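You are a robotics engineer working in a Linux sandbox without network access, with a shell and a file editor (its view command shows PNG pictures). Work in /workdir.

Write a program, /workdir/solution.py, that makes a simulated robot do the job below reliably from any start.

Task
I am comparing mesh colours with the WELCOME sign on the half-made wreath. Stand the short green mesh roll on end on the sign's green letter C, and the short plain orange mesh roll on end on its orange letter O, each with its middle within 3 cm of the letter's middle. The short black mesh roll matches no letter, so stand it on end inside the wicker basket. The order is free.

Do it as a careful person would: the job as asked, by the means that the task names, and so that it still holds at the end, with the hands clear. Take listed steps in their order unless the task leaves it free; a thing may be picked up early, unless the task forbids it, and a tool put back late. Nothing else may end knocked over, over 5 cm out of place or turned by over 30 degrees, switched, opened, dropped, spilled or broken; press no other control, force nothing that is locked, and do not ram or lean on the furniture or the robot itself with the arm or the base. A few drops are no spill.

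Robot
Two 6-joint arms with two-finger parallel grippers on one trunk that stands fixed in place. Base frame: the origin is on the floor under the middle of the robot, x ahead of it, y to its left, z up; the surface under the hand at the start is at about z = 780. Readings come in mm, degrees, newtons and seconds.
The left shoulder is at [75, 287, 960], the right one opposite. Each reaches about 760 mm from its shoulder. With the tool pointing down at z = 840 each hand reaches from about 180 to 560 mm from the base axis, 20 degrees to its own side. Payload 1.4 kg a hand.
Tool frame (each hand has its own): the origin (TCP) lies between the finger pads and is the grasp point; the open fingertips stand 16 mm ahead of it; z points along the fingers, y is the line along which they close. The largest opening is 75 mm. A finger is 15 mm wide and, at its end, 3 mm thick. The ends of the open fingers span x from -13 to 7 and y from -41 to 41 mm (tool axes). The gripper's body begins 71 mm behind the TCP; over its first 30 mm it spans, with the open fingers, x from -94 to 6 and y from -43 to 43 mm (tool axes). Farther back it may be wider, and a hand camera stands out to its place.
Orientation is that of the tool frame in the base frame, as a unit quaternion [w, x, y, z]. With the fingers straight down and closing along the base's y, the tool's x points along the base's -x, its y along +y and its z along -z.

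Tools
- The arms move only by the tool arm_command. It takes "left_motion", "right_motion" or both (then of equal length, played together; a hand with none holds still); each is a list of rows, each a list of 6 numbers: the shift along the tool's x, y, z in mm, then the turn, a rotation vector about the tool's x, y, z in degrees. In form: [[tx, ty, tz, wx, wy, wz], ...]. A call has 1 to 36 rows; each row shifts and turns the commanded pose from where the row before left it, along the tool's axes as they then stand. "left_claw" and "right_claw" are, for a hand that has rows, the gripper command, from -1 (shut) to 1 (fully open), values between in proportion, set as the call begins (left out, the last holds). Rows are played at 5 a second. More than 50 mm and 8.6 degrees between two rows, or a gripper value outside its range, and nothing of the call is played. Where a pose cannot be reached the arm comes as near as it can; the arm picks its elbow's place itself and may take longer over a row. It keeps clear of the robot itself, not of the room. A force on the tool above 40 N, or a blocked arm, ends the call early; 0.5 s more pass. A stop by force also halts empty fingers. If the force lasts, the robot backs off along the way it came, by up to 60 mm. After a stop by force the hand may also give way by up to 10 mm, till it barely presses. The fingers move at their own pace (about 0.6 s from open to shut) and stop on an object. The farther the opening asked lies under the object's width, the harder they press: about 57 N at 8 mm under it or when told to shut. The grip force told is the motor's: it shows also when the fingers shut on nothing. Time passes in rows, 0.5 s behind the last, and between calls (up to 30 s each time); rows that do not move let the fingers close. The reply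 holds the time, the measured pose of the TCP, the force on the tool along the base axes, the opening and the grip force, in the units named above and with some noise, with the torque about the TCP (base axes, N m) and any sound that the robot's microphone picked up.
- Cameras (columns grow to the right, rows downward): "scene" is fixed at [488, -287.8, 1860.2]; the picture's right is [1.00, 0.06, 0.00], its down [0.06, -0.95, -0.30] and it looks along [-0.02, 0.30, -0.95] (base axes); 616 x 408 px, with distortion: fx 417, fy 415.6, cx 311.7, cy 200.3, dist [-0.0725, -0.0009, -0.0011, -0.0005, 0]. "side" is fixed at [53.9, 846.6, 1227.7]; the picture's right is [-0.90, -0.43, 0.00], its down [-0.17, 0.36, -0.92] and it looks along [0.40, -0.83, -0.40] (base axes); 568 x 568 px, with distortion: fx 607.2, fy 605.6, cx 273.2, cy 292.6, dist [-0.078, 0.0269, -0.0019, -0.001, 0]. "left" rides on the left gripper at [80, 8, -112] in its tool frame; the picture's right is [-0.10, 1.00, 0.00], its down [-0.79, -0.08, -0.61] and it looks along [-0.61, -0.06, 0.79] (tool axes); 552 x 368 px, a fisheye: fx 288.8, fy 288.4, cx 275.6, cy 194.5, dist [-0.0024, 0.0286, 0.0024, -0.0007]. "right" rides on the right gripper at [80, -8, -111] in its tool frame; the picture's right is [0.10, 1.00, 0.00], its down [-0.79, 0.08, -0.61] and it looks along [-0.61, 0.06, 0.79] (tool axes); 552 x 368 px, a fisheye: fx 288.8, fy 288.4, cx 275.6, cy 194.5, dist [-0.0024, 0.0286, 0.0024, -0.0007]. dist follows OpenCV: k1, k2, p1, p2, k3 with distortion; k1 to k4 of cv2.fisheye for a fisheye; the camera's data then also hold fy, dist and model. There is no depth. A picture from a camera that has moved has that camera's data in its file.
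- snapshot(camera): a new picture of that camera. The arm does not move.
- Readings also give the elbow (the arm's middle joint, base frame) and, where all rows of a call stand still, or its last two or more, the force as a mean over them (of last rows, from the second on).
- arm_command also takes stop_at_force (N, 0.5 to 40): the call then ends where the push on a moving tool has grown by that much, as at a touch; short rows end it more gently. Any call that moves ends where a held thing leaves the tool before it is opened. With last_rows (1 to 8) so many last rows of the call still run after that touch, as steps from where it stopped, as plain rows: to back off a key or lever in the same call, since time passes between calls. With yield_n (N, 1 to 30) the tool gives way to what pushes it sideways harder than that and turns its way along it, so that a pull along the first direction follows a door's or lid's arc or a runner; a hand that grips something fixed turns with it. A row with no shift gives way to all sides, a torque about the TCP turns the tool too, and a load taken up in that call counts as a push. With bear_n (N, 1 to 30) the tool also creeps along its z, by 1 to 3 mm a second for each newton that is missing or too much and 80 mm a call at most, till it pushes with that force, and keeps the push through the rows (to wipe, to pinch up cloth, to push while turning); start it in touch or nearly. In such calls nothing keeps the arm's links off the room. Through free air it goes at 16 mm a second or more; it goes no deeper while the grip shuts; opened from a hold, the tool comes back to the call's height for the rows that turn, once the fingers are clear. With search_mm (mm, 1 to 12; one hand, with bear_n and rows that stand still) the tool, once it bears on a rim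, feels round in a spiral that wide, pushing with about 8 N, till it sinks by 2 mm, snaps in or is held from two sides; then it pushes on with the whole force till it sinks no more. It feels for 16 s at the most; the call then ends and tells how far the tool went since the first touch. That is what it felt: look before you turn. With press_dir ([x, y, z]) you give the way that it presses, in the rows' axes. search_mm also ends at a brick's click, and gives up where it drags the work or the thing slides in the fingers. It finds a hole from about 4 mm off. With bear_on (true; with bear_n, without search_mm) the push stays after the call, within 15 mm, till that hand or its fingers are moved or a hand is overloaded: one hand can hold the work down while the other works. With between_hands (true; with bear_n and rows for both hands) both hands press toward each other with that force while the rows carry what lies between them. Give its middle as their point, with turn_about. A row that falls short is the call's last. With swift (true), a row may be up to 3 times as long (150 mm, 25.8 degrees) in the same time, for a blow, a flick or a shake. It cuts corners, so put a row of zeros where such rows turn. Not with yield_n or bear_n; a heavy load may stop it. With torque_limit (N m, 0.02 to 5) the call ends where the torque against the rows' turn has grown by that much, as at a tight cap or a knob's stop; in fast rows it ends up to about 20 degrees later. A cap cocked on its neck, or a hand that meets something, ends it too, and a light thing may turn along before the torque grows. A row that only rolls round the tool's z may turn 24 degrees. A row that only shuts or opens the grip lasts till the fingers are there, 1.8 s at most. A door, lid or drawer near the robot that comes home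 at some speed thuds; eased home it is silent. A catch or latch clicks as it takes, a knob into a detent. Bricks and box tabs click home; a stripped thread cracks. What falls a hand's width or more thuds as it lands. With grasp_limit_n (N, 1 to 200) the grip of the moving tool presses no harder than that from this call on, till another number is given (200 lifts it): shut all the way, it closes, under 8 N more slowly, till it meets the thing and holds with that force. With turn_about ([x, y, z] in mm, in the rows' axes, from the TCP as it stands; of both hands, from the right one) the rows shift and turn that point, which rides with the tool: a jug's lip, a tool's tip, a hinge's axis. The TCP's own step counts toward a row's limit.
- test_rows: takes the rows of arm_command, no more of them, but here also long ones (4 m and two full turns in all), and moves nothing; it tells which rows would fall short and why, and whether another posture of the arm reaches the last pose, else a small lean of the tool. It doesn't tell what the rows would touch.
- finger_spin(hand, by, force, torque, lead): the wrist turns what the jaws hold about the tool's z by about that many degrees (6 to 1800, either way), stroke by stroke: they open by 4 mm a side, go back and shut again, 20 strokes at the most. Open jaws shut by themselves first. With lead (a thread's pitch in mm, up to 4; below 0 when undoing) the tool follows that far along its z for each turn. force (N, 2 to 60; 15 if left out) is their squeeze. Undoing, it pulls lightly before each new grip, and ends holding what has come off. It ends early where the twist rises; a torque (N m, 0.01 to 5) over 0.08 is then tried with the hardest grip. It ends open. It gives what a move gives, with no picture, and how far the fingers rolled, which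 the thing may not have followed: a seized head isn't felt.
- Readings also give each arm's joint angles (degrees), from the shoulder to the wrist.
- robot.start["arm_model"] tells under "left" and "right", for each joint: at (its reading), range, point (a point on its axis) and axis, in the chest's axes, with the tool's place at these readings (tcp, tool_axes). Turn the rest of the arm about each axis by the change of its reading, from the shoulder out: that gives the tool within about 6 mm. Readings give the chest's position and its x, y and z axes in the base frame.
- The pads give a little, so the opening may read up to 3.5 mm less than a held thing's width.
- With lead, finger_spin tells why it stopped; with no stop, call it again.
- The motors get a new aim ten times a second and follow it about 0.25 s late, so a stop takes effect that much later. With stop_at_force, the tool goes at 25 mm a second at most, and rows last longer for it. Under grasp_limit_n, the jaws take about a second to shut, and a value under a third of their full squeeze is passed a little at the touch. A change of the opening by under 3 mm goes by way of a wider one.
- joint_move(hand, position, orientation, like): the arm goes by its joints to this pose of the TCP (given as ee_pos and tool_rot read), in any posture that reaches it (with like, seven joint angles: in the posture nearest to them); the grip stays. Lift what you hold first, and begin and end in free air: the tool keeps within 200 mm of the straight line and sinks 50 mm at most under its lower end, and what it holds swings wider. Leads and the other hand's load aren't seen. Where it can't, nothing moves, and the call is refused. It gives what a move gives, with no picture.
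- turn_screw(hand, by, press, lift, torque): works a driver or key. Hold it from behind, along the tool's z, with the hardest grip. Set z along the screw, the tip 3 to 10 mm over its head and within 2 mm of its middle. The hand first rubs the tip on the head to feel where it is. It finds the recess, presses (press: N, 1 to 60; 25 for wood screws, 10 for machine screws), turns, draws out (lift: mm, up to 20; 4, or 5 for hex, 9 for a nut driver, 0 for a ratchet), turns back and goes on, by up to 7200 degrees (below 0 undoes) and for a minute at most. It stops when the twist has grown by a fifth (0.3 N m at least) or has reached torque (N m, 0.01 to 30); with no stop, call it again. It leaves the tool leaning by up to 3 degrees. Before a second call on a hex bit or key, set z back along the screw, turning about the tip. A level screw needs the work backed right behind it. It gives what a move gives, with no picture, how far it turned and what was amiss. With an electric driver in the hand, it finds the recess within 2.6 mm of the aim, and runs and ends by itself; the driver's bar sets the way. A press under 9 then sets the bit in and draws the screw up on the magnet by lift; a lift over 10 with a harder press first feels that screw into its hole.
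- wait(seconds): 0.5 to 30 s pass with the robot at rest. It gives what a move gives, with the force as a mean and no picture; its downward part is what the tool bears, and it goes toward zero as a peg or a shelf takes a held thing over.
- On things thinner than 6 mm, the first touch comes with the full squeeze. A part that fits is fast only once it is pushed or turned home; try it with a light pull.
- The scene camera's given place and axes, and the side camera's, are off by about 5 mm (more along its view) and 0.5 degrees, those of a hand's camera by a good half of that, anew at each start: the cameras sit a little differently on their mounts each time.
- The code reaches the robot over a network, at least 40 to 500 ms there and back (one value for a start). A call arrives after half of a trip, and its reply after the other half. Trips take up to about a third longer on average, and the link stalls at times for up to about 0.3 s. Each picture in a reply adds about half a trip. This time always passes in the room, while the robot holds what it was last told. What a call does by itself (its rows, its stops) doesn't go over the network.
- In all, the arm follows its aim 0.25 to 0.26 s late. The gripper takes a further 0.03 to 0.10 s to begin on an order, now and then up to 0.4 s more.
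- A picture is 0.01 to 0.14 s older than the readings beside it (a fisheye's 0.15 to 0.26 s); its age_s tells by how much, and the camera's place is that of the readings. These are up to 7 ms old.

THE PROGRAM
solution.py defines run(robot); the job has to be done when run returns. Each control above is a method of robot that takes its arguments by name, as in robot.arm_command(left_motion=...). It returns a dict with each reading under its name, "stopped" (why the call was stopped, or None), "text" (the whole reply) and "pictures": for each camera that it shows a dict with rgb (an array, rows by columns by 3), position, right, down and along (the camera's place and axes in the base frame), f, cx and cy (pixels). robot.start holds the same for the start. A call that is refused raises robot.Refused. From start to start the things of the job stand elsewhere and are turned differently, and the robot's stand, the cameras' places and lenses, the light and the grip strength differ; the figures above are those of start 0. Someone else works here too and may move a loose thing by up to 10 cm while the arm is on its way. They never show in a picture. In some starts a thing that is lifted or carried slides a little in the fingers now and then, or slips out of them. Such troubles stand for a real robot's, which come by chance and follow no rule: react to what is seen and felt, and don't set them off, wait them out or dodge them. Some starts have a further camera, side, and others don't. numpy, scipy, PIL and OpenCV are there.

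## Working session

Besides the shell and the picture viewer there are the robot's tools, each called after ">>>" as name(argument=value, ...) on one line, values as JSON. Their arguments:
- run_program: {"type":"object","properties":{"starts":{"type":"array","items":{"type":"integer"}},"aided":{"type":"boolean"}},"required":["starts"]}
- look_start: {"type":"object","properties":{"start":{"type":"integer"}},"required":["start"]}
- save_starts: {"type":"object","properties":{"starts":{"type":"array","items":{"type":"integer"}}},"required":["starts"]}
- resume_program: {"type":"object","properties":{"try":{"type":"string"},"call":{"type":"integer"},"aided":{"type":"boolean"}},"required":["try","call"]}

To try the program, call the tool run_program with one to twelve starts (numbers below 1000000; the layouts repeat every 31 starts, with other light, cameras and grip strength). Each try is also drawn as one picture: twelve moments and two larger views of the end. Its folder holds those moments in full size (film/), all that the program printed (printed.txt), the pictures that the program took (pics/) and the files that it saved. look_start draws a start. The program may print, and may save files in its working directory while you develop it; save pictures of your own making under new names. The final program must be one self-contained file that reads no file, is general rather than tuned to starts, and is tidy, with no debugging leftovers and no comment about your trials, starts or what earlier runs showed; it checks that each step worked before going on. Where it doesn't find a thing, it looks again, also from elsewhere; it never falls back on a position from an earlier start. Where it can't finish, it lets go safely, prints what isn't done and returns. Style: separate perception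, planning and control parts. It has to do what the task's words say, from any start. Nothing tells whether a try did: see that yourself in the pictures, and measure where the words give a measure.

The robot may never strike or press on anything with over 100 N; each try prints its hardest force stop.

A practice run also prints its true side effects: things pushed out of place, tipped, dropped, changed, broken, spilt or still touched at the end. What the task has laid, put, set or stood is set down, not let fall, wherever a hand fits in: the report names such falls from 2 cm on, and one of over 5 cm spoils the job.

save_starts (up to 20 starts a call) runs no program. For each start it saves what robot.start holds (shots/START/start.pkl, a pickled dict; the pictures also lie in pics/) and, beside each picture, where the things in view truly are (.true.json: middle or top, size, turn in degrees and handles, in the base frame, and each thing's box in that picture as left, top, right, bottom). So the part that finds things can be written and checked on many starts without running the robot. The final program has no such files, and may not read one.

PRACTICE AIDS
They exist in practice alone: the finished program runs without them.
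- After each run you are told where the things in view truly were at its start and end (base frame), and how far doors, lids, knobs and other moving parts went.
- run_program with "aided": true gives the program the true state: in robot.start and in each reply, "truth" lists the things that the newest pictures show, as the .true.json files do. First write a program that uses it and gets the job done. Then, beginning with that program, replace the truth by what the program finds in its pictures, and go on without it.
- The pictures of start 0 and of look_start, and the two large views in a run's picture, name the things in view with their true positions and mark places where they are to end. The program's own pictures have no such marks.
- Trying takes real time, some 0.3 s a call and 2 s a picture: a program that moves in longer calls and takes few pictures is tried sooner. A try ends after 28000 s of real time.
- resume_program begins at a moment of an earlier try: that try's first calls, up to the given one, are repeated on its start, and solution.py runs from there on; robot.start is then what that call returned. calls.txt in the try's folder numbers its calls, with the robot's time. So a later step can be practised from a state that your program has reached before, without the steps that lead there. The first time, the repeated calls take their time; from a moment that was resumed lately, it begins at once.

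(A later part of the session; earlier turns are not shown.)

```bash
cd /workdir && cat build.sh && wc -l parts/* dev/harness.py && cat parts/0_model.py parts/1a_view.py
```

```text
#!/bin/bash
cd /workdir; cat parts/*.py "$@" > solution.py; python3 -c "import solution"; wc -l solution.py
  289 parts/0_model.py
  152 parts/1a_view.py
  221 parts/1b_things.py
  146 parts/1c_eyes.py
  376 parts/2_planning.py
  138 parts/3_control.py
  198 parts/4_job.py
   82 dev/harness.py
 1602 total
"""Stand the green and the orange mesh roll on the C and the O of the WELCOME sign,
and the black one in the wicker basket.

The program loops: look at the table, choose the easiest roll that is not in its place,
move it, and look again. Parts: model, perception, planning, control, job.
Lengths are in mm, angles in degrees, places in the robot's base frame.
"""
from contextlib import suppress
from dataclasses import dataclass, field, replace
from functools import partial
from itertools import product

import cv2
import numpy as np
from scipy.ndimage import maximum_filter1d
from scipy.optimize import least_squares
from scipy.sparse.csgraph import dijkstra
from scipy.spatial import Delaunay
from scipy.spatial.transform import Rotation

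# --------------------------------------------------------------------------------------
# Model: the things and the robot
# --------------------------------------------------------------------------------------

UP = np.array([0.0, 0.0, 1.0])
TABLE_Z = 780.0
TABLE_MIDDLE = np.array([565.0, 0.0])    # of the part that the arms reach
ROLL_RADIUS, ROLL_LENGTH = 27.5, 140.0

SIGN_Z = TABLE_Z + 22
SIGN_HALF = np.array([238.0, 76.0])
# The middles of the letters in the sign's own frame: x along the word, y to the letters' heads.
LETTERS = np.array([[64.2 * i, 1.55 * i * i] for i in range(-3, 4)])
LETTER_OF = {"green": LETTERS["WELCOME".index("C")], "orange": LETTERS["WELCOME".index("O")]}

BASKET_FLOOR_Z, BASKET_RIM_Z = TABLE_Z + 8, TABLE_Z + 90
BASKET_RIM_HALF, BASKET_FOOT_HALF = np.array([130.0, 100.0]), np.array([112.0, 82.0])
BASKET_WALL = 12.0

ERRANDS = {"green": "on the letter C", "orange": "on the letter O", "black": "in the basket"}

HANDS = ("left", "right")
OPEN_WIDTH = 75.0


class Trouble(Exception):
    """A step did not work out as planned."""


def turn(axis, degrees):
    """Rotation matrices about coordinate axis 0, 1 or 2."""
    angle = np.radians(degrees)
    i, j = (axis + 1) % 3, (axis + 2) % 3
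    matrix = np.zeros(np.shape(angle) + (3, 3))
    matrix[..., axis, axis] = 1
    matrix[..., i, i] = matrix[..., j, j] = np.cos(angle)
    matrix[..., j, i] = np.sin(angle)
    matrix[..., i, j] = -np.sin(angle)
    return matrix


def norm(vectors):
    return np.sqrt(np.einsum("...i,...i", vectors, vectors))


def unit(vectors):
    return vectors / (norm(vectors)[..., None] + 1e-12)


def wrap(degrees):
    return (degrees + 180) % 360 - 180


def atan2(y, x):
    return np.degrees(np.arctan2(y, x))


def ramp(value, low, high):
    return np.clip((value - low) / (high - low), 0, 1)


def lattice(half_x, half_y, step):
    """A grid of points centred on zero, as rows by columns by 2."""
    xs, ys = (step * np.arange(-(half // step), half // step + 1) for half in (half_x, half_y))
    return np.stack(np.meshgrid(xs, ys), -1).astype(float)


def cube(half):
    """All whole-numbered points in space with coordinates from -half to half."""
    return np.indices((2 * half + 1,) * 3).reshape(3, -1).T - float(half)


def at_height(xy, z):
    return np.concatenate([xy, np.broadcast_to(z, xy.shape[:-1])[..., None]], -1)


def swing(start, end):
    """The smallest rotation that takes one unit vector to another."""
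    cross = np.cross(start, end)
    return Rotation.from_rotvec(unit(cross) * np.arctan2(norm(cross), start @ end)).as_matrix()


def tool_axes(pose):
    """A pose is (x, y, z, heading, lean, pitch): pitch 0 is level, 90 fingers down,
    and lean is the slope of the line along which the fingers close."""
    return turn(2, pose[..., 3]) @ turn(0, pose[..., 4]) @ turn(1, 90 + pose[..., 5])


def as_pose(position, axes):
    heading = atan2(-axes[..., 0, 1], axes[..., 1, 1])
    lean = np.degrees(np.arcsin(np.clip(axes[..., 2, 1], -1, 1)))
    pitch = atan2(-axes[..., 2, 2], -axes[..., 2, 0])
    return np.concatenate([position, np.stack([heading, lean, pitch], -1)], -1)


def raised(pose, height):
    return pose + np.multiply.outer(height, [0, 0, 1, 0, 0, 0])


@dataclass
class Roll:
    centre: np.ndarray
    axis: np.ndarray

    @classmethod
    def of(cls, guess):
        return cls(guess[:3], unit(guess[3:]))

    @classmethod
    def on_end(cls, xy, surface_z, axis=UP):
        foot = np.array([xy[0], xy[1], surface_z + ROLL_RADIUS * norm(axis[:2])])
        return cls(foot + axis * ROLL_LENGTH / 2, axis)

    @classmethod
    def lying(cls, xy, surface_z, heading):
        return cls(np.array([xy[0], xy[1], surface_z + ROLL_RADIUS]), turn(2, heading)[:, 0])

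    @property
    def guess(self):
        return np.append(self.centre, self.axis)

    @property
    def stands(self):
        return abs(self.axis[2]) > 0.9

    @property
    def foot(self):
        return self.centre - np.copysign(ROLL_LENGTH / 2, self.axis[2]) * self.axis

    def distance_to(self, other):
        """How far an end of this roll is at most from the other's."""
        return norm(self.centre - other.centre) + ROLL_LENGTH / 2 * norm(np.cross(self.axis, other.axis))

    def in_tool(self, pose):
        axes = tool_axes(pose)
        return Roll((self.centre - pose[:3]) @ axes, self.axis @ axes)

    def from_tool(self, pose):
        axes = tool_axes(pose)
        return Roll(pose[:3] + axes @ self.centre, axes @ self.axis)


@dataclass
class Frame:
    """Where the sign or the basket is on the table."""
    origin: np.ndarray
    yaw: float

    def to_base(self, xy):
        return self.origin + xy @ turn(2, self.yaw)[:2, :2].T

    def points(self, xy, z):
        return at_height(self.to_base(xy), z)

    def to_own(self, points):
        return (points[..., :2] - self.origin) @ turn(2, self.yaw)[:2, :2]


@dataclass
class World:
    sign: Frame = None
    basket: Frame = None
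    rolls: dict = field(default_factory=dict)

    def without(self, colour):
        return replace(self, rolls={c: roll for c, roll in self.rolls.items() if c != colour})

    def surface_z(self, points):
        """The height of what a roll at these places rests on."""
        z = np.full(points.shape[:-1], TABLE_Z)
        for frame, half, top in ((self.sign, SIGN_HALF, SIGN_Z),
                                 (self.basket, BASKET_FOOT_HALF, BASKET_FLOOR_Z)):
            if frame is not None:
                z = np.where((np.abs(frame.to_own(points)) < half).all(-1), top, z)
        return z


class Chain:
    """One arm's kinematics and shape.

    Joints: base yaw, shoulder, elbow, wrist pitch, wrist yaw, wrist roll.
    """
    SHOULDER, UPPER_ARM = np.array([20.0, 0, 0]), np.array([0, 0, 264.0])
    FOREARM, WRIST, HAND = np.array([-60.0, 0, 245]), np.array([0, 0, 74.0]), np.array([44, 0, 166.3])
    # The elbow stays a little bent, since the arm is unsteady at full stretch.
    LOWEST, HIGHEST = np.array([-120, -84, 34, -85, -85, -114]), np.array([120, 114, 172, 85, 85, 114])
    LEEWAY = 1.5
    # Balls that cover a finger (x, z, radius) and the gripper with its camera (x, y, z, radius).
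    FINGER = np.array([[-3, 12, 4], [3, -10, 6], [-28, -10, 5], [-2, -32, 10], [-55, -32, 8],
                       [-6, -52, 14], [-45, -52, 12], [-85, -55, 10]], float)
    GRIPPER = np.array([[-15, -25, -78, 22], [-15, 25, -78, 22], [-70, -25, -82, 26],
                        [-70, 25, -82, 26], [-44, 0, -115, 32], [-44, 0, -165, 34], [10, 0, -122, 8],
                        [35, 0, -122, 10], [60, 0, -122, 12], [87, 0, -119, 21]], float)

    def __init__(self, hand, offsets=0.0, shift=0.0):
        """The arm's joints truly stand `offsets` from their readings, and all of it `shift` away."""
        self.side = 1 if hand == "left" else -1
        self.base = np.array([60.0, 300.0 * self.side, 960.0]) + shift
        self.offsets = offsets

    def links(self, q):
        """The joints' places from the shoulder to the TCP, the wrist's axes and the tool's."""
        q = q + self.offsets
        plane = turn(2, q[..., 0])
        slopes = np.cumsum(q[..., 1:4], -1)
        places = [self.base + plane @ self.SHOULDER]
        for i, link in enumerate((self.UPPER_ARM, self.FOREARM, self.WRIST)):
            wrist = plane @ turn(1, slopes[..., i])
            places.append(places[-1] + wrist @ link)
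        tool = wrist @ turn(0, -q[..., 4]) @ turn(2, q[..., 5])
        return places + [places[-1] + tool @ self.HAND], wrist, tool

    def joints(self, pose):
        """The joint angles for poses, and the degrees left to the nearest limit."""
        tool = tool_axes(pose)
        centre = pose[..., :3] - tool @ self.HAND - self.base
        yaw = atan2(centre[..., 1], centre[..., 0])
        local = turn(2, -yaw) @ tool
        slope = 90 + atan2(-local[..., 2, 2], local[..., 0, 2])
        wrist = turn(1, slope) @ self.WRIST
        out = norm(centre[..., :2]) - self.SHOULDER[0] - wrist[..., 0]
        up = centre[..., 2] - wrist[..., 2]
        upper, fore = norm(self.UPPER_ARM), norm(self.FOREARM)
        bend = np.arccos(np.clip((out**2 + up**2 - upper**2 - fore**2) / (2 * upper * fore), -1, 1))
        shoulder = atan2(out, up) - atan2(fore * np.sin(bend), upper + fore * np.cos(bend))
        elbow = np.degrees(bend) - atan2(self.FOREARM[0], self.FOREARM[2])
        q = np.stack([yaw, shoulder, elbow, slope - shoulder - elbow,
                      np.degrees(np.arcsin(np.clip(local[..., 1, 2], -1, 1))),
                      atan2(local[..., 1, 0], local[..., 1, 1])], -1) - self.offsets
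        return q, np.minimum(q - self.LOWEST, self.HIGHEST - q).min(-1)

    def pose(self, q):
        places, _, tool = self.links(q)
        return as_pose(places[-1], tool)

    def from_reading(self, angles):
        a, s = angles, self.side
        return np.array([-s * a[0], a[1], a[3], a[4], s * (a[5] - 90), -s * a[6]])

    def to_reading(self, q):
        s = self.side
        return np.array([-s * q[0], q[1], 0, q[2], q[3], 90 + s * q[4], -s * q[5]])

    def balls(self, q, width, load=None):
        """Centres and radii of balls that cover the arm and the roll it holds (in tool axes)."""
        (shoulder, elbow, pitch_joint, yaw_joint, tcp), wrist, tool = self.links(q)
        x, z, radius = self.FINGER.T
        hand = [np.column_stack([x, s * (width / 2 + radius), z, radius]) for s in (-1, 1)]
        hand.append(self.GRIPPER)
        if load is not None:
            along = np.linspace(-1, 1, 5)[:, None] * (ROLL_LENGTH / 2 - ROLL_RADIUS)
            hand.append(np.column_stack([load.centre + along * load.axis, np.full(5, ROLL_RADIUS)]))
        hand = np.vstack(hand)
        arm = [yaw_joint - 62 * wrist[..., 0]]
        arm += [pitch_joint + t * (elbow - pitch_joint) for t in np.linspace(0, 1, 6)]
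        arm += [elbow + t * (shoulder - elbow) for t in (0.2, 0.4, 0.6)]
        centres = tcp[..., None, :] + hand[:, :3] @ np.swapaxes(tool, -1, -2)
        return (np.concatenate([centres, np.stack(arm, -2)], -2),
                np.concatenate([hand[:, 3], np.full(len(arm), 38.0)]))

    def hulls(self, q, width):
        """Sets of points whose convex hulls cover the arm, closely so at the fingers."""
        places, _, tool = self.links(q)
        finger = np.array([[9, -2, 19], [9, 5, 19], [-17, -3, 3], [-94, -3, -60], [8, 21, -50], [-20, 27, -72]])
        parts = [(finger + [0, width / 2, 0]) * [1, s, 1] for s in (-1, 1)]
        parts.append(np.array([[x, y, z] for x in (-94, 6) for y in (-45, 45) for z in (-68, -130)]))
        centres, radii = (part[2 * len(self.FINGER) + 4:] for part in self.balls(q, width))
        return [places[-1] + part @ tool.T for part in parts] + [
            centre + 1.2 * radius * unit(cube(1)) for centre, radius in zip(centres, radii)]


# --------------------------------------------------------------------------------------
# Perception: pictures and the sign
# --------------------------------------------------------------------------------------

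def tones(rgb):
    """Brightness, red over green and green over blue, all as logarithms."""
    red, green, blue = cv2.split(np.log(np.float32(rgb) + 8))
    return cv2.merge([(red + green + blue) / 3, red - green, green - blue])


@dataclass
class Camera:
    """A lens, its place, and its axes (columns: the picture's right, its down, the view)."""
    lens: dict
    position: np.ndarray
    axes: np.ndarray

    @classmethod
    def of(cls, picture):
        axes = np.column_stack([picture[key] for key in ("right", "down", "along")])
        return cls(picture, np.array(picture["position"], float), axes)

    def moved(self, shift, rotation=np.eye(3)):
        return Camera(self.lens, shift + rotation @ self.position, rotation @ self.axes)

    def rays(self, points):
        return unit((points - self.position) @ self.axes)

    def pixels(self, points):
        x, y, z = np.moveaxis(np.float32(self.rays(points)), -1, 0)
        lens, k = self.lens, np.float32([*self.lens.get("dist", ()), 0, 0, 0, 0, 0])
        if lens.get("model") == "fisheye":
            across = np.hypot(x, y) + 1e-9
            angle = np.arctan2(across, z)
            scale = angle * np.polyval([k[3], k[2], k[1], k[0], 1], angle ** 2) / across
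            u, v, in_front = x * scale, y * scale, z > 0.1
        else:
            x, y = x / np.maximum(z, 0.4), y / np.maximum(z, 0.4)
            r2 = x * x + y * y
            scale = np.polyval([k[4], k[1], k[0], 1], r2) + 2 * (k[2] * y + k[3] * x)
            u, v, in_front = x * scale + k[3] * r2, y * scale + k[2] * r2, z > 0.55
        u = np.where(in_front, lens["f"] * u + lens["cx"], -1e4)
        return np.float32(np.stack([u, lens.get("fy", lens["f"]) * v + lens["cy"]], -1))


class View:
    """A picture with its camera. What the robot's own parts hide in it is unknown."""

    def __init__(self, rgb, camera, hulls):
        self.camera, self.tones, self.maps = camera, tones(rgb), {}
        self.veil = np.zeros(rgb.shape[:2] + (1,), np.float32)
        for pixels in map(camera.pixels, hulls):
            if np.abs(pixels).max() < 5000:
                cv2.fillConvexPoly(self.veil, cv2.convexHull(np.int32(pixels.round())), np.nan)

    def sample(self, image, points):
        """The image's values where a 2D array of points shows; NaN outside the picture."""
        return cv2.remap(image, self.camera.pixels(points), None, cv2.INTER_LINEAR,
                         borderValue=(np.nan,) * 4)

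    def features(self, kind):
        """An image of the likeness to a kind of thing, and of the tones."""
        if kind not in self.maps:
            self.maps[kind] = np.float32(np.dstack([likeness(self.tones, kind), self.tones]) + self.veil)
        return self.maps[kind]

    def pixel_size(self, points):
        return norm(points - self.camera.position) / self.camera.lens["f"]

    def plan_view(self, points):
        """The tones at a grid of points, with the unknown ones made neutral."""
        values = self.sample(self.tones + self.veil, points)
        return np.where(np.isnan(values), self.tones.mean((0, 1)), values)


def draw_sign():
    """The print of the sign at 1 mm a pixel, rows along the sign's y, the C in the middle."""
    orange, cream, purple, green = (235, 155, 90), (234, 218, 190), (205, 158, 208), (180, 192, 110)
    oval = turn(2, np.arange(45, 406, 15.0))[:, :2, 0] * [14.5, 19.5]
    e = [(11, 20), (-11, 20), (-11, 0), (6, 0), (-11, 0), (-11, -20), (11, -20)]
    strokes = ([(-19, 20), (-9, -20), (0, 19), (9, -20), (19, 20)], e, [(-10, 20), (-10, -20), (11, -20)],
               oval[:19] * [1.2, 1] + [4, 0], oval, [(-16, -20), (-16, 20), (0, -5), (16, 20), (16, -20)], e)
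    flag = [(-29, 42), (29, 42), (29, -25), (0, -50), (-29, -25)]
    image = np.full((121, 461, 3), (168, 112, 95), np.uint8)
    for middle, colour, stroke in zip(LETTERS, (orange, cream, purple, green) * 2, strokes):
        frame = Frame(middle + [230, 60], middle[0] / 33)
        outline, letter = (np.int32(16 * frame.to_base(np.array(shape))) for shape in (flag, stroke))
        cv2.fillPoly(image, [outline], colour, cv2.LINE_AA, 4)
        cv2.polylines(image, [letter], False, (70, 55, 45), 5, cv2.LINE_AA, 4)
    return tones(cv2.GaussianBlur(image, (0, 0), 2))


SIGN_PRINT = draw_sign()


def best_match(image, pattern):
    """The best correlation, and its offset in pixels from the middle of the image."""
    scores = cv2.matchTemplate(image, np.ascontiguousarray(pattern), cv2.TM_CCOEFF_NORMED)
    _, best, _, (x, y) = cv2.minMaxLoc(scores)
    near = np.pad(scores, 1, "edge")[y:y + 3, x:x + 3]
    finer = [(a - c) / (2 * (a - 2 * b + c) - 1e-9) for a, b, c in (near[1], near[:, 1])]
    return best, np.add([x, y], finer) - (np.array(scores.shape[::-1]) - 1) / 2


def search_sign(view):
    """The best match of the sign anywhere on the table: its score and its rough frame."""
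    found = []
    for yaw in range(-180, 180, 6):
        frame = Frame(np.array([650.0, 0]), yaw)
        image = view.plan_view(frame.points(lattice(830, 660, 5), SIGN_Z))
        score, offset = best_match(cv2.blur(image, (3, 3)), cv2.blur(SIGN_PRINT, (15, 15))[::5, ::5])
        found.append((score, Frame(frame.to_base(5 * offset), yaw)))
    return max(found, key=lambda item: item[0])


def turn_to_sign(view, sign):
    """The view's camera, turned by up to some degrees so that the sign shows about where it is."""
    camera = view.camera
    turns = Rotation.from_rotvec(1.25 * cube(8), degrees=True).as_matrix()
    offsets = sign.points(lattice(230, 60, 10).reshape(-1, 2), SIGN_Z) - camera.position
    seen = view.sample(cv2.GaussianBlur(view.tones, (0, 0), 2.5), camera.position + offsets @ turns)
    seen = np.where(np.isnan(seen), view.tones.mean((0, 1)), seen)
    seen = unit((seen - seen.mean(1, keepdims=True)).reshape(len(turns), -1))
    scores = seen @ cv2.blur(SIGN_PRINT, (15, 15))[::10, ::10].ravel()
    return replace(camera, axes=turns[scores.argmax()] @ camera.axes)


def sight_letters(view, sign, reach):
    """The numbers of the letters that show near their places, and the points where they show."""
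    numbers, points = [], []
    for number, middle in enumerate(LETTERS):
        pattern = cv2.getRectSubPix(cv2.blur(SIGN_PRINT[..., 0], (5, 5)), (53, 59), middle + [230, 60])
        image = view.plan_view(sign.points(middle + lattice(26 + reach, 29 + reach, 1), SIGN_Z))
        score, offset = best_match(cv2.blur(image[..., 0], (5, 5)), pattern)
        hidden = np.isnan(view.sample(view.veil, sign.points(middle + offset + lattice(20, 20, 10), SIGN_Z)))
        if score > 0.7 and np.abs(offset).max() < reach - 1 and not hidden.any():
            numbers.append(number)
            points.append(sign.points(middle + offset, SIGN_Z))
    return np.array(numbers, int), np.reshape(points, (-1, 3))


def fit_sign(views, near):
    """The sign's frame from the letters that show near a first guess, or None if too few do."""
    sightings = [sight_letters(view, near, 16) for view in views]
    numbers, points = (np.concatenate(part) for part in zip(*sightings))
    if len(set(numbers)) < 3:
        return None
    fit = least_squares(lambda x: (Frame(x[:2], x[2]).to_base(LETTERS[numbers]) - points[:, :2]).ravel(),
                        [*near.origin, near.yaw], loss="soft_l1")
    return Frame(fit.x[:2], fit.x[2]) if np.median(np.abs(fit.fun)) < 3 else None
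```

```bash
cd /workdir && cat parts/1b_things.py
```

```text
# --------------------------------------------------------------------------------------
# Perception: the rolls and the basket. A guess is a row of numbers: centre and axis for
# a roll; x, y and yaw for the basket. Slack is how far off a guess may be and still count.
# --------------------------------------------------------------------------------------

FILLET, CORE_RADIUS = 5.0, 14.2
SHEEN = 2.0         # the mesh's colour fades this far inside a roll's outline
LABEL_REACH = 53.0  # the label lies within this distance of a roll's centre


def likeness(picture_tones, kind):
    """How much each pixel looks like a colour of mesh, or like wicker, from 0 to 1."""
    brightness, red, yellow = cv2.split(picture_tones)
    shade = np.percentile(brightness, 75) - brightness
    if kind == "green":
        return ramp(0.58 * yellow - 0.81 * red, 0.1, 0.3)
    if kind == "orange":
        return ramp(red, 0.36, 0.52) * ramp(yellow, 0.25, 0.45)
    if kind == "black":
        return ramp(shade, 0.6, 1.1) * ramp(cv2.blur(yellow, (5, 5)), 0.4, 0.25)
    if kind == "white":
        return ramp(shade, 0.8, 0.5) * ramp(np.hypot(red - 0.1, yellow - 0.15), 0.25, 0.1)
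    grain = cv2.medianBlur(cv2.blur(np.abs(brightness - cv2.medianBlur(brightness, 5)), (3, 3)), 5)
    straw = ramp(np.hypot(red - 0.28, 0.7 * yellow - 0.3), 0.24, 0.14)
    return ramp(grain, 0.015, 0.045) * cv2.blur(straw, (5, 5))


def climb(evidence, start, spread, slacks):
    """The guess near a start with the most evidence, and that evidence.

    Samples ever closer round the best guesses. Each row of the spread is a usual error of the start.
    """
    random = np.random.default_rng(0)
    best = 1.3 * random.normal(size=(400, len(spread)))
    for slack in slacks:
        steps = random.multivariate_normal(best.mean(0), 1.4 * np.cov(best.T), 400)
        scores = evidence(start + steps @ spread, slack) - 0.004 * norm(steps) ** 2
        best = steps[np.argsort(scores)[-40:]]
    found = start + best.mean(0) @ spread
    return found, evidence(found[None], slacks[-1])[0]


def locate(evidence, guesses, known, spread_at, slacks, enough):
    """The guess that the evidence points to, or None. A known place stands unless another is clearly better."""
    scores = np.concatenate([evidence(part, slacks[0]) for part in np.array_split(guesses, len(guesses) // 2000 + 1)])
    found = []
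    for _ in range(4):
        start = guesses[scores.argmax()]
        scores[norm(guesses[:, :3] - start[:3]) < 40] = -np.inf
        found.append(climb(evidence, start, spread_at(start), slacks))
    best, score = max(found, key=lambda item: item[1])
    DBG.append(found)
    if known is not None:
        near, near_score = climb(evidence, known, spread_at(known) / 2, slacks)
        DBG[-1] = found + [(near, near_score)]
        if near_score > max(enough / 3, (score - enough / 2) / 1.5) and norm(near[:2] - known[:2]) < 12:
            return known
    return best if score > enough else None


def places_to_search(step, known, radius):
    """A grid of places within the arms' reach, and within a radius of a known one."""
    xy = lattice(380, 900, step).reshape(-1, 2) + TABLE_MIDDLE
    wanted = np.min([norm(xy - Chain(hand).base[:2]) for hand in HANDS], 0) < 820
    return xy[wanted if known is None or np.isinf(radius) else norm(xy - known[:2]) < radius]


def facing_frames(guesses, eye):
    """Rolls' own axes (rows: toward the eye, sideways, lengthways), and the eye's distance and height in them."""
    axes, to_eye = unit(guesses[:, 3:]), eye - guesses[:, :3]
    side = unit(np.cross(axes, to_eye))
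    frames = np.stack([np.cross(side, axes), side, axes], 1)
    own = frames @ to_eye[..., None]
    return frames, own[:, 0], own[:, 2]


def roll_outlines(guesses, eye, density):
    """Points on the outlines of rolls as seen from a place, and the normals there."""
    sides, ends = (np.linspace(-1, 1, 2 * count * density + 1)[1::2] for count in (10, 7))
    across, along = np.array([(s, t) for s in (-1, 1) for t in sides] + [(s, t) for t in (-1, 1) for s in ends]).T
    along = along * (ROLL_LENGTH / 2 - FILLET)
    frames, distance, height = facing_frames(guesses, eye)
    graze = np.arccos(ROLL_RADIUS / np.maximum(distance, ROLL_RADIUS))
    around = np.where((height - along) * along > 0, np.pi - across * (np.pi - graze), across * graze)
    outward = np.stack([np.cos(around), np.sin(around)], -1)
    normals = unit(at_height(outward, (ROLL_RADIUS - distance * outward[..., 0]) / (height - along + 1e-9)))
    points = at_height((ROLL_RADIUS - FILLET) * outward, along) + FILLET * normals
    return guesses[:, None, :3] + points @ frames, normals @ frames


def end_face(view, image, guesses):
    """How much the nearer end of rolls shows the mesh's colour, and a pale core round a dark hole."""
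    frames, distance, height = facing_frames(guesses, view.camera.position)
    circle = turn(2, np.arange(0, 360, 45.0))[:, :2, 0] @ frames[:, :2]
    middle = (guesses[:, :3] + np.copysign(ROLL_LENGTH / 2, height) * frames[:, 2])[:, None]
    hole, core, mesh = (view.sample(image, middle + radius * circle) for radius in (8, CORE_RADIUS, 21))
    facing = ramp((np.abs(height) - ROLL_LENGTH / 2) / np.hypot(distance, height), 0.15, 0.8)
    return np.nan_to_num(facing * [mesh[..., 0], np.clip(3 * (core - hole)[..., 1], -1, 1)]).mean(-1)


def roll_evidence(views, colour, guesses, slack):
    """How much the views show a roll of this colour at each guess: up to about 1 a view."""
    total = 0
    for view in views:
        image = view.features(colour)
        depth = np.maximum(slack, 1.2 * view.pixel_size(guesses[:, :3]))[:, None, None]
        points, normals = roll_outlines(guesses, view.camera.position, 1)
        inside, outside = (view.sample(image, points + (side - SHEEN) * normals) for side in (-depth, depth))
        step = np.nan_to_num(inside - outside)
        face, core = end_face(view, image, guesses)
        coloured = ramp(np.nan_to_num(inside[..., 0]).mean(1) + face, 0.1, 0.5)
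        shape = ramp(norm(step[..., 1:] * [1, 2, 2]), 0.05, 0.35).mean(1) + face + core
        total += step[..., 0].mean(1) + 0.3 * coloured * shape - 0.15 * np.isfinite(inside[..., 0]).mean(1)
    return total


def resting_spread(guess):
    """The usual errors of a guess at a roll that stands or lies."""
    return np.diag([8, 8, 3.5, 0.012, 0.012, 0] if abs(guess[5]) > 0.9 else [8, 8, 3, 0.15, 0.15, 0.04])


def held_spread(roll, pose):
    """The same for a held roll, which can slide and pivot between the fingers."""
    closing = tool_axes(pose)[:, 1]
    across = np.cross(closing, roll.axis)
    slides = np.hstack([[8 * roll.axis, 4 * across, 1.5 * closing], np.zeros((3, 3))])
    pivots = [np.cross(pivot, [roll.centre - pose[:3], roll.axis]).ravel() for pivot in (0.08 * closing, 0.02 * across)]
    return np.vstack([slides, pivots])


def follow_roll(world, views, colour, radius):
    """Bring a roll's place up to date, and tell whether it shows."""
    known = world.rolls[colour].guess if colour in world.rolls else None
    xy = places_to_search(10, known, radius)
    if colour not in ERRANDS and np.isinf(radius):    # the wreath's pale flags would pass for it
        xy = xy[(np.abs(world.sign.to_own(xy) - [0, 150]) > SIGN_HALF + [60, 210]).any(1)]
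    ways = [(xy, ROLL_LENGTH / 2, UP)]
    if colour in ERRANDS:
        ways += [(places_to_search(18, known, radius), ROLL_RADIUS, turn(2, heading)[:, 0])
                 for heading in np.arange(0, 180, 22.5)]
    guesses = np.vstack([np.hstack([at_height(xy, world.surface_z(xy) + height), np.tile(axis, (len(xy), 1))])
                         for xy, height, axis in ways])
    found = locate(partial(roll_evidence, views, colour), guesses, known, resting_spread, (9, 7, 5, 4, 4), 0.8)
    if found is not None:
        world.rolls[colour] = Roll.of(found)
    return found is not None


def colour_cover(view, image, guesses, slack):
    """How well outlines enclose a colour, up to 1. It may be missing where the label can be."""
    points, normals = roll_outlines(guesses, view.camera.position, 2)
    depths = slack * np.resize([0.3, 1.0, 0.6, 1.4], points.shape[1])[:, None]
    inside, outside = (view.sample(image, points + (side - SHEEN) * normals)[..., 0] for side in (-depths, depths))
    due = np.where(norm(points - guesses[:, None, :3]) < LABEL_REACH, 0.3, 1)
    fits = 1 - due * (1 - inside) - 1.2 * outside
    return np.nansum(fits, 1) / (np.isfinite(fits).sum(1) + 1)


def snap_to_edges(view, image, guess, spread):
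    """Fit a guess to the sharp edges that run close along its outline."""
    offsets, run = np.linspace(-9, 6, 101), 8
    (points,), (normals,) = roll_outlines(guess[None], view.camera.position, run)
    bands = view.sample(image, points[:, None] + offsets[:, None] * normals[:, None])
    bands, points, normals = (part.reshape(-1, run, *part.shape[1:]).mean(1) for part in (bands, points, normals))
    slope = np.nan_to_num(norm(np.gradient(bands[..., 1:], offsets, axis=1))) * view.pixel_size(points)[:, None]
    inside, outside = (np.nan_to_num([np.interp(offsets + depth, offsets, band) for band in bands[..., 0]])
                       for depth in (-3.6, 0.9))
    inside[norm(points - guess[:3]) < LABEL_REACH] *= 0.2
    edges = (slope == maximum_filter1d(slope, 7)) * ramp(slope, 0.005, 0.14) * (1 - outside)
    levers = np.hstack([normals, ((points - guess[:3]) @ guess[3:])[:, None] * normals])

    def evidence(guesses, slack):
        pulls = (edges[:, None] * np.exp(-((offsets - offsets[:, None]) / slack) ** 2)).max(-1)
        pulls += (inside - outside) / 3
        return np.mean([np.interp((guesses - guess) @ lever, offsets, pull) for lever, pull in zip(levers, pulls)], 0)

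    return climb(evidence, guess, spread, (2.5, 2, 1.5, 1.2, 1, 0.8, 0.6, 0.6))[0]


def fit_roll(view, colour, expected, spread):
    """A roll's exact place in a close view, or None if it does not show about where expected."""
    coloured = likeness(view.tones, colour) * np.nan_to_num(view.veil[..., 0] + 1, nan=0.5)
    image = np.float32(np.dstack([coloured, cv2.GaussianBlur(view.tones, (0, 0), 0.7)]))
    guess, _ = climb(partial(colour_cover, view, image), expected.guess, spread, (10, 8, 6, 5, 4, 3))
    for share in (0.7, 0.4):
        guess = snap_to_edges(view, image, guess, share * spread)
    DBG.append(colour_cover(view, image, guess[None], 4)[0])
    return Roll.of(guess) if colour_cover(view, image, guess[None], 4)[0] > 0.3 else None


def basket_evidence(views, guesses, slack):
    """How much the views show wicker inside the basket's outline and none round it: up to 1 a view."""
    border = lattice(3, 2, 1).reshape(-1, 2) / [3, 2]
    border = border[(np.abs(border) == 1).sum(1) == 1]

    def wicker(view, half, z):
        xy = guesses[:, None, :2] + half * border @ turn(2, -guesses[:, 2])[:, :2, :2]
        return view.sample(view.features("wicker"), at_height(xy, z))[..., 0]

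    total = 0
    for view in views:
        inside = (2 * wicker(view, BASKET_RIM_HALF - slack, BASKET_RIM_Z - 5)
                  + wicker(view, BASKET_FOOT_HALF - slack, TABLE_Z)
                  + wicker(view, BASKET_FOOT_HALF / 2, (TABLE_Z + BASKET_RIM_Z) / 2)) / 4
        outside = np.minimum(wicker(view, BASKET_RIM_HALF + slack, BASKET_RIM_Z + slack / 2),
                             wicker(view, BASKET_RIM_HALF + slack, TABLE_Z))
        total += np.nan_to_num(inside - outside).mean(1)
    return total


def follow_basket(world, views, radius):
    """Bring the basket's place up to date, and tell whether it shows."""
    known = None if world.basket is None else np.append(world.basket.origin, world.basket.yaw)
    guesses = np.vstack([at_height(places_to_search(25, known, radius), yaw) for yaw in range(0, 180, 20)])
    found = locate(partial(basket_evidence, views), guesses, known, lambda _: np.diag([20, 20, 15]),
                   (25, 18, 12, 9, 9), 0.7)
    if found is not None:
        world.basket = Frame(found[:2], found[2])
    return found is not None
```

```bash
cd /workdir && cat parts/1c_eyes.py
```

```text
# --------------------------------------------------------------------------------------
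# Perception: the cameras together, calibrated on the sign
# --------------------------------------------------------------------------------------

@dataclass
class Shot:
    """A picture, with each arm's joint angles and opening when it was taken."""
    name: str
    rgb: np.ndarray
    postures: dict


@dataclass
class Rig:
    """The arms' kinematics and the cameras: the hands' in tool axes, fixed ones in the base frame."""
    chains: dict
    cameras: dict

    def camera(self, shot):
        if shot.name not in HANDS:
            return self.cameras[shot.name]
        places, _, tool = self.chains[shot.name].links(shot.postures[shot.name][0])
        return self.cameras[shot.name].moved(places[-1], tool)

    def view(self, shot):
        return View(shot.rgb, self.camera(shot), [hull for hand, posture in shot.postures.items()
                                                  for hull in self.chains[hand].hulls(*posture)])

    def corrected(self, errors):
        """The rig with errors, nine for each camera or its arm, given in units of their usual size."""
        rig = Rig({}, dict(self.cameras))
        for (name, camera), error in zip(self.cameras.items(), errors.reshape(-1, 9)):
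            if name in HANDS:
                rig.chains[name] = Chain(name, error[3:] * [0.6, 0.25, 0.25, 2.5, 2, 2], error[:3] * [8, 8, 4])
            else:
                rotation = Rotation.from_rotvec(0.5 * error[3:6], degrees=True).as_matrix()
                rig.cameras[name] = Camera(camera.lens, camera.position + 7 * error[:3], rotation @ camera.axes)
        return rig


def fit_mount(mount, pictures):
    """Shift a hand camera (in tool axes) so that the open fingers show where they are."""
    corners = np.array([[-60, 37.5, -62], [-17, 37.5, 1], [7, 37.5, 16], [7, 38.8, 16], [6, 47.4, -20]])
    outward = np.repeat([[0, -1, 0], [0, -1, 0], [0.8, 0, 0.6], [0, 1, 0]], [8, 3, 2, 8], 0)
    outline = np.vstack([np.linspace(a, b, count + 2)[1:-1]
                         for a, b, count in zip(corners, corners[1:], [8, 3, 2, 8])])
    outline, outward = (np.vstack([part, part * [1, -1, 1]]) for part in (outline, outward))
    brightness = np.mean([tones(rgb)[..., 0] for rgb in pictures], 0)
    for step in (1.2, 0.25):
        shifts = step * cube(10)
        outside, inside = (cv2.remap(brightness, mount.pixels(outline + side * outward - shifts[:, None]),
                                     None, cv2.INTER_LINEAR) for side in (0.7, -0.7))
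        mount = mount.moved(shifts[(outside - inside).mean(1).argmax()])
    return mount


def fit_rig(given, sign, sightings):
    """The rig and the sign's frame that best explain sightings (shot, letters, rays to them)."""

    def misfits(x):
        rig, frame = given.corrected(x[3:]), Frame(x[:2], x[2])
        misses = [rig.camera(shot).rays(frame.points(letters, SIGN_Z)) - rays for shot, letters, rays in sightings]
        return np.append(np.arcsinh(np.degrees(np.vstack(misses)) / 0.4), x[3:])

    start = np.append([*sign.origin, sign.yaw], np.zeros(9 * len(given.cameras)))
    x = least_squares(misfits, start, x_scale="jac", ftol=1e-4).x
    return given.corrected(x[3:]), Frame(x[:2], x[2])


def fit_to_sign(given, sign, shots):
    """The true rig and sign from pictures of the sign and a rough guess at it, or None."""
    rig = given = replace(given, cameras={
        name: fit_mount(camera, [shot.rgb for shot in shots if shot.name == name]) if name in HANDS else camera
        for name, camera in given.cameras.items()})
    for rough in (True, True, False, False):
        sightings, agreeing = [], []
        for shot in shots:
            view = rig.view(shot)
            if rough:
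                view.camera = turn_to_sign(view, sign)
            numbers, points = sight_letters(view, sign, 20)
            if len(numbers) >= 3:
                rays, due = view.camera.rays(points), view.camera.rays(sign.points(LETTERS[numbers], SIGN_Z))
                sightings.append((shot, LETTERS[numbers], rays))
                agreeing += [shot.name] * int(np.degrees(np.median(norm(rays - due))) < 0.7)
        if not sightings:
            return None
        rig, sign = fit_rig(given, sign, sightings)
    return (rig, sign) if all(agreeing.count(hand) >= 3 for hand in HANDS) else None


class Eyes:
    """Takes pictures and keeps the picture of the world up to date."""

    def __init__(self, link, arms):
        self.link, self.arms = link, arms
        cameras = {name: Camera.of(picture) for name, picture in link.readings["pictures"].items()}
        for hand in HANDS:
            back = Rotation.from_quat(np.roll(link.readings[f"{hand}_tool_rot"], -1)).as_matrix().T
            cameras[hand] = cameras[hand].moved(-back @ link.readings[f"{hand}_ee_pos"], back)
        self.rig = Rig({hand: arm.chain for hand, arm in arms.items()}, cameras)
        self.first_shots = [self.shot(name, link.readings) for name in cameras]

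    def shot(self, name, reply):
        return Shot(name, reply["pictures"][name]["rgb"],
                    {hand: (arm.joints, arm.width) for hand, arm in self.arms.items()})

    def shoot(self, *names):
        """New pictures of these cameras, or of all, once the arms have come to rest."""
        self.link.call("wait", seconds=0.5)
        return [self.shot(name, self.link.call("snapshot", camera=name)) for name in names or self.rig.cameras]

    def spot_sign(self, shots):
        score, sign = max((search_sign(self.rig.view(shot)) for shot in shots), key=lambda found: found[0])
        return sign if score > 0.45 else None

    def survey(self, world, shots):
        """Search the whole table, and tell which of the job's things did not show."""
        views = [self.rig.view(shot) for shot in shots]
        seen = {"sign": self.follow_sign(world, shots, views), "basket": follow_basket(world, views, np.inf)}
        for colour in (*ERRANDS, "white"):
            seen[colour] = follow_roll(world, views, colour, np.inf)
        return [name for name, shows in seen.items() if not shows and name != "white"]

    def glance(self, world):
        """Follow what has been moved a little. What the arm hides is taken to be where it was."""
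        shots = self.shoot()
        views = [self.rig.view(shot) for shot in shots]
        self.follow_sign(world, shots, views)
        follow_basket(world, views, 130)
        for colour in world.rolls:
            follow_roll(world, views, colour, 130)

    def follow_sign(self, world, shots, views):
        sign = fit_sign(views, world.sign)
        if sign is None and (rough := self.spot_sign(shots)) is not None:
            sign = fit_sign(views, rough)
        if sign is not None and norm(sign.to_base(LETTERS[2:6]) - world.sign.to_base(LETTERS[2:6])).max() > 8:
            world.sign = sign
        return sign is not None

    def close_up(self, arm, colour, expected, spread):
        """The roll as a hand's camera sees it from close by, or None if it is not about there."""
        return fit_roll(self.rig.view(*self.shoot(arm.hand)), colour, expected, spread)
```

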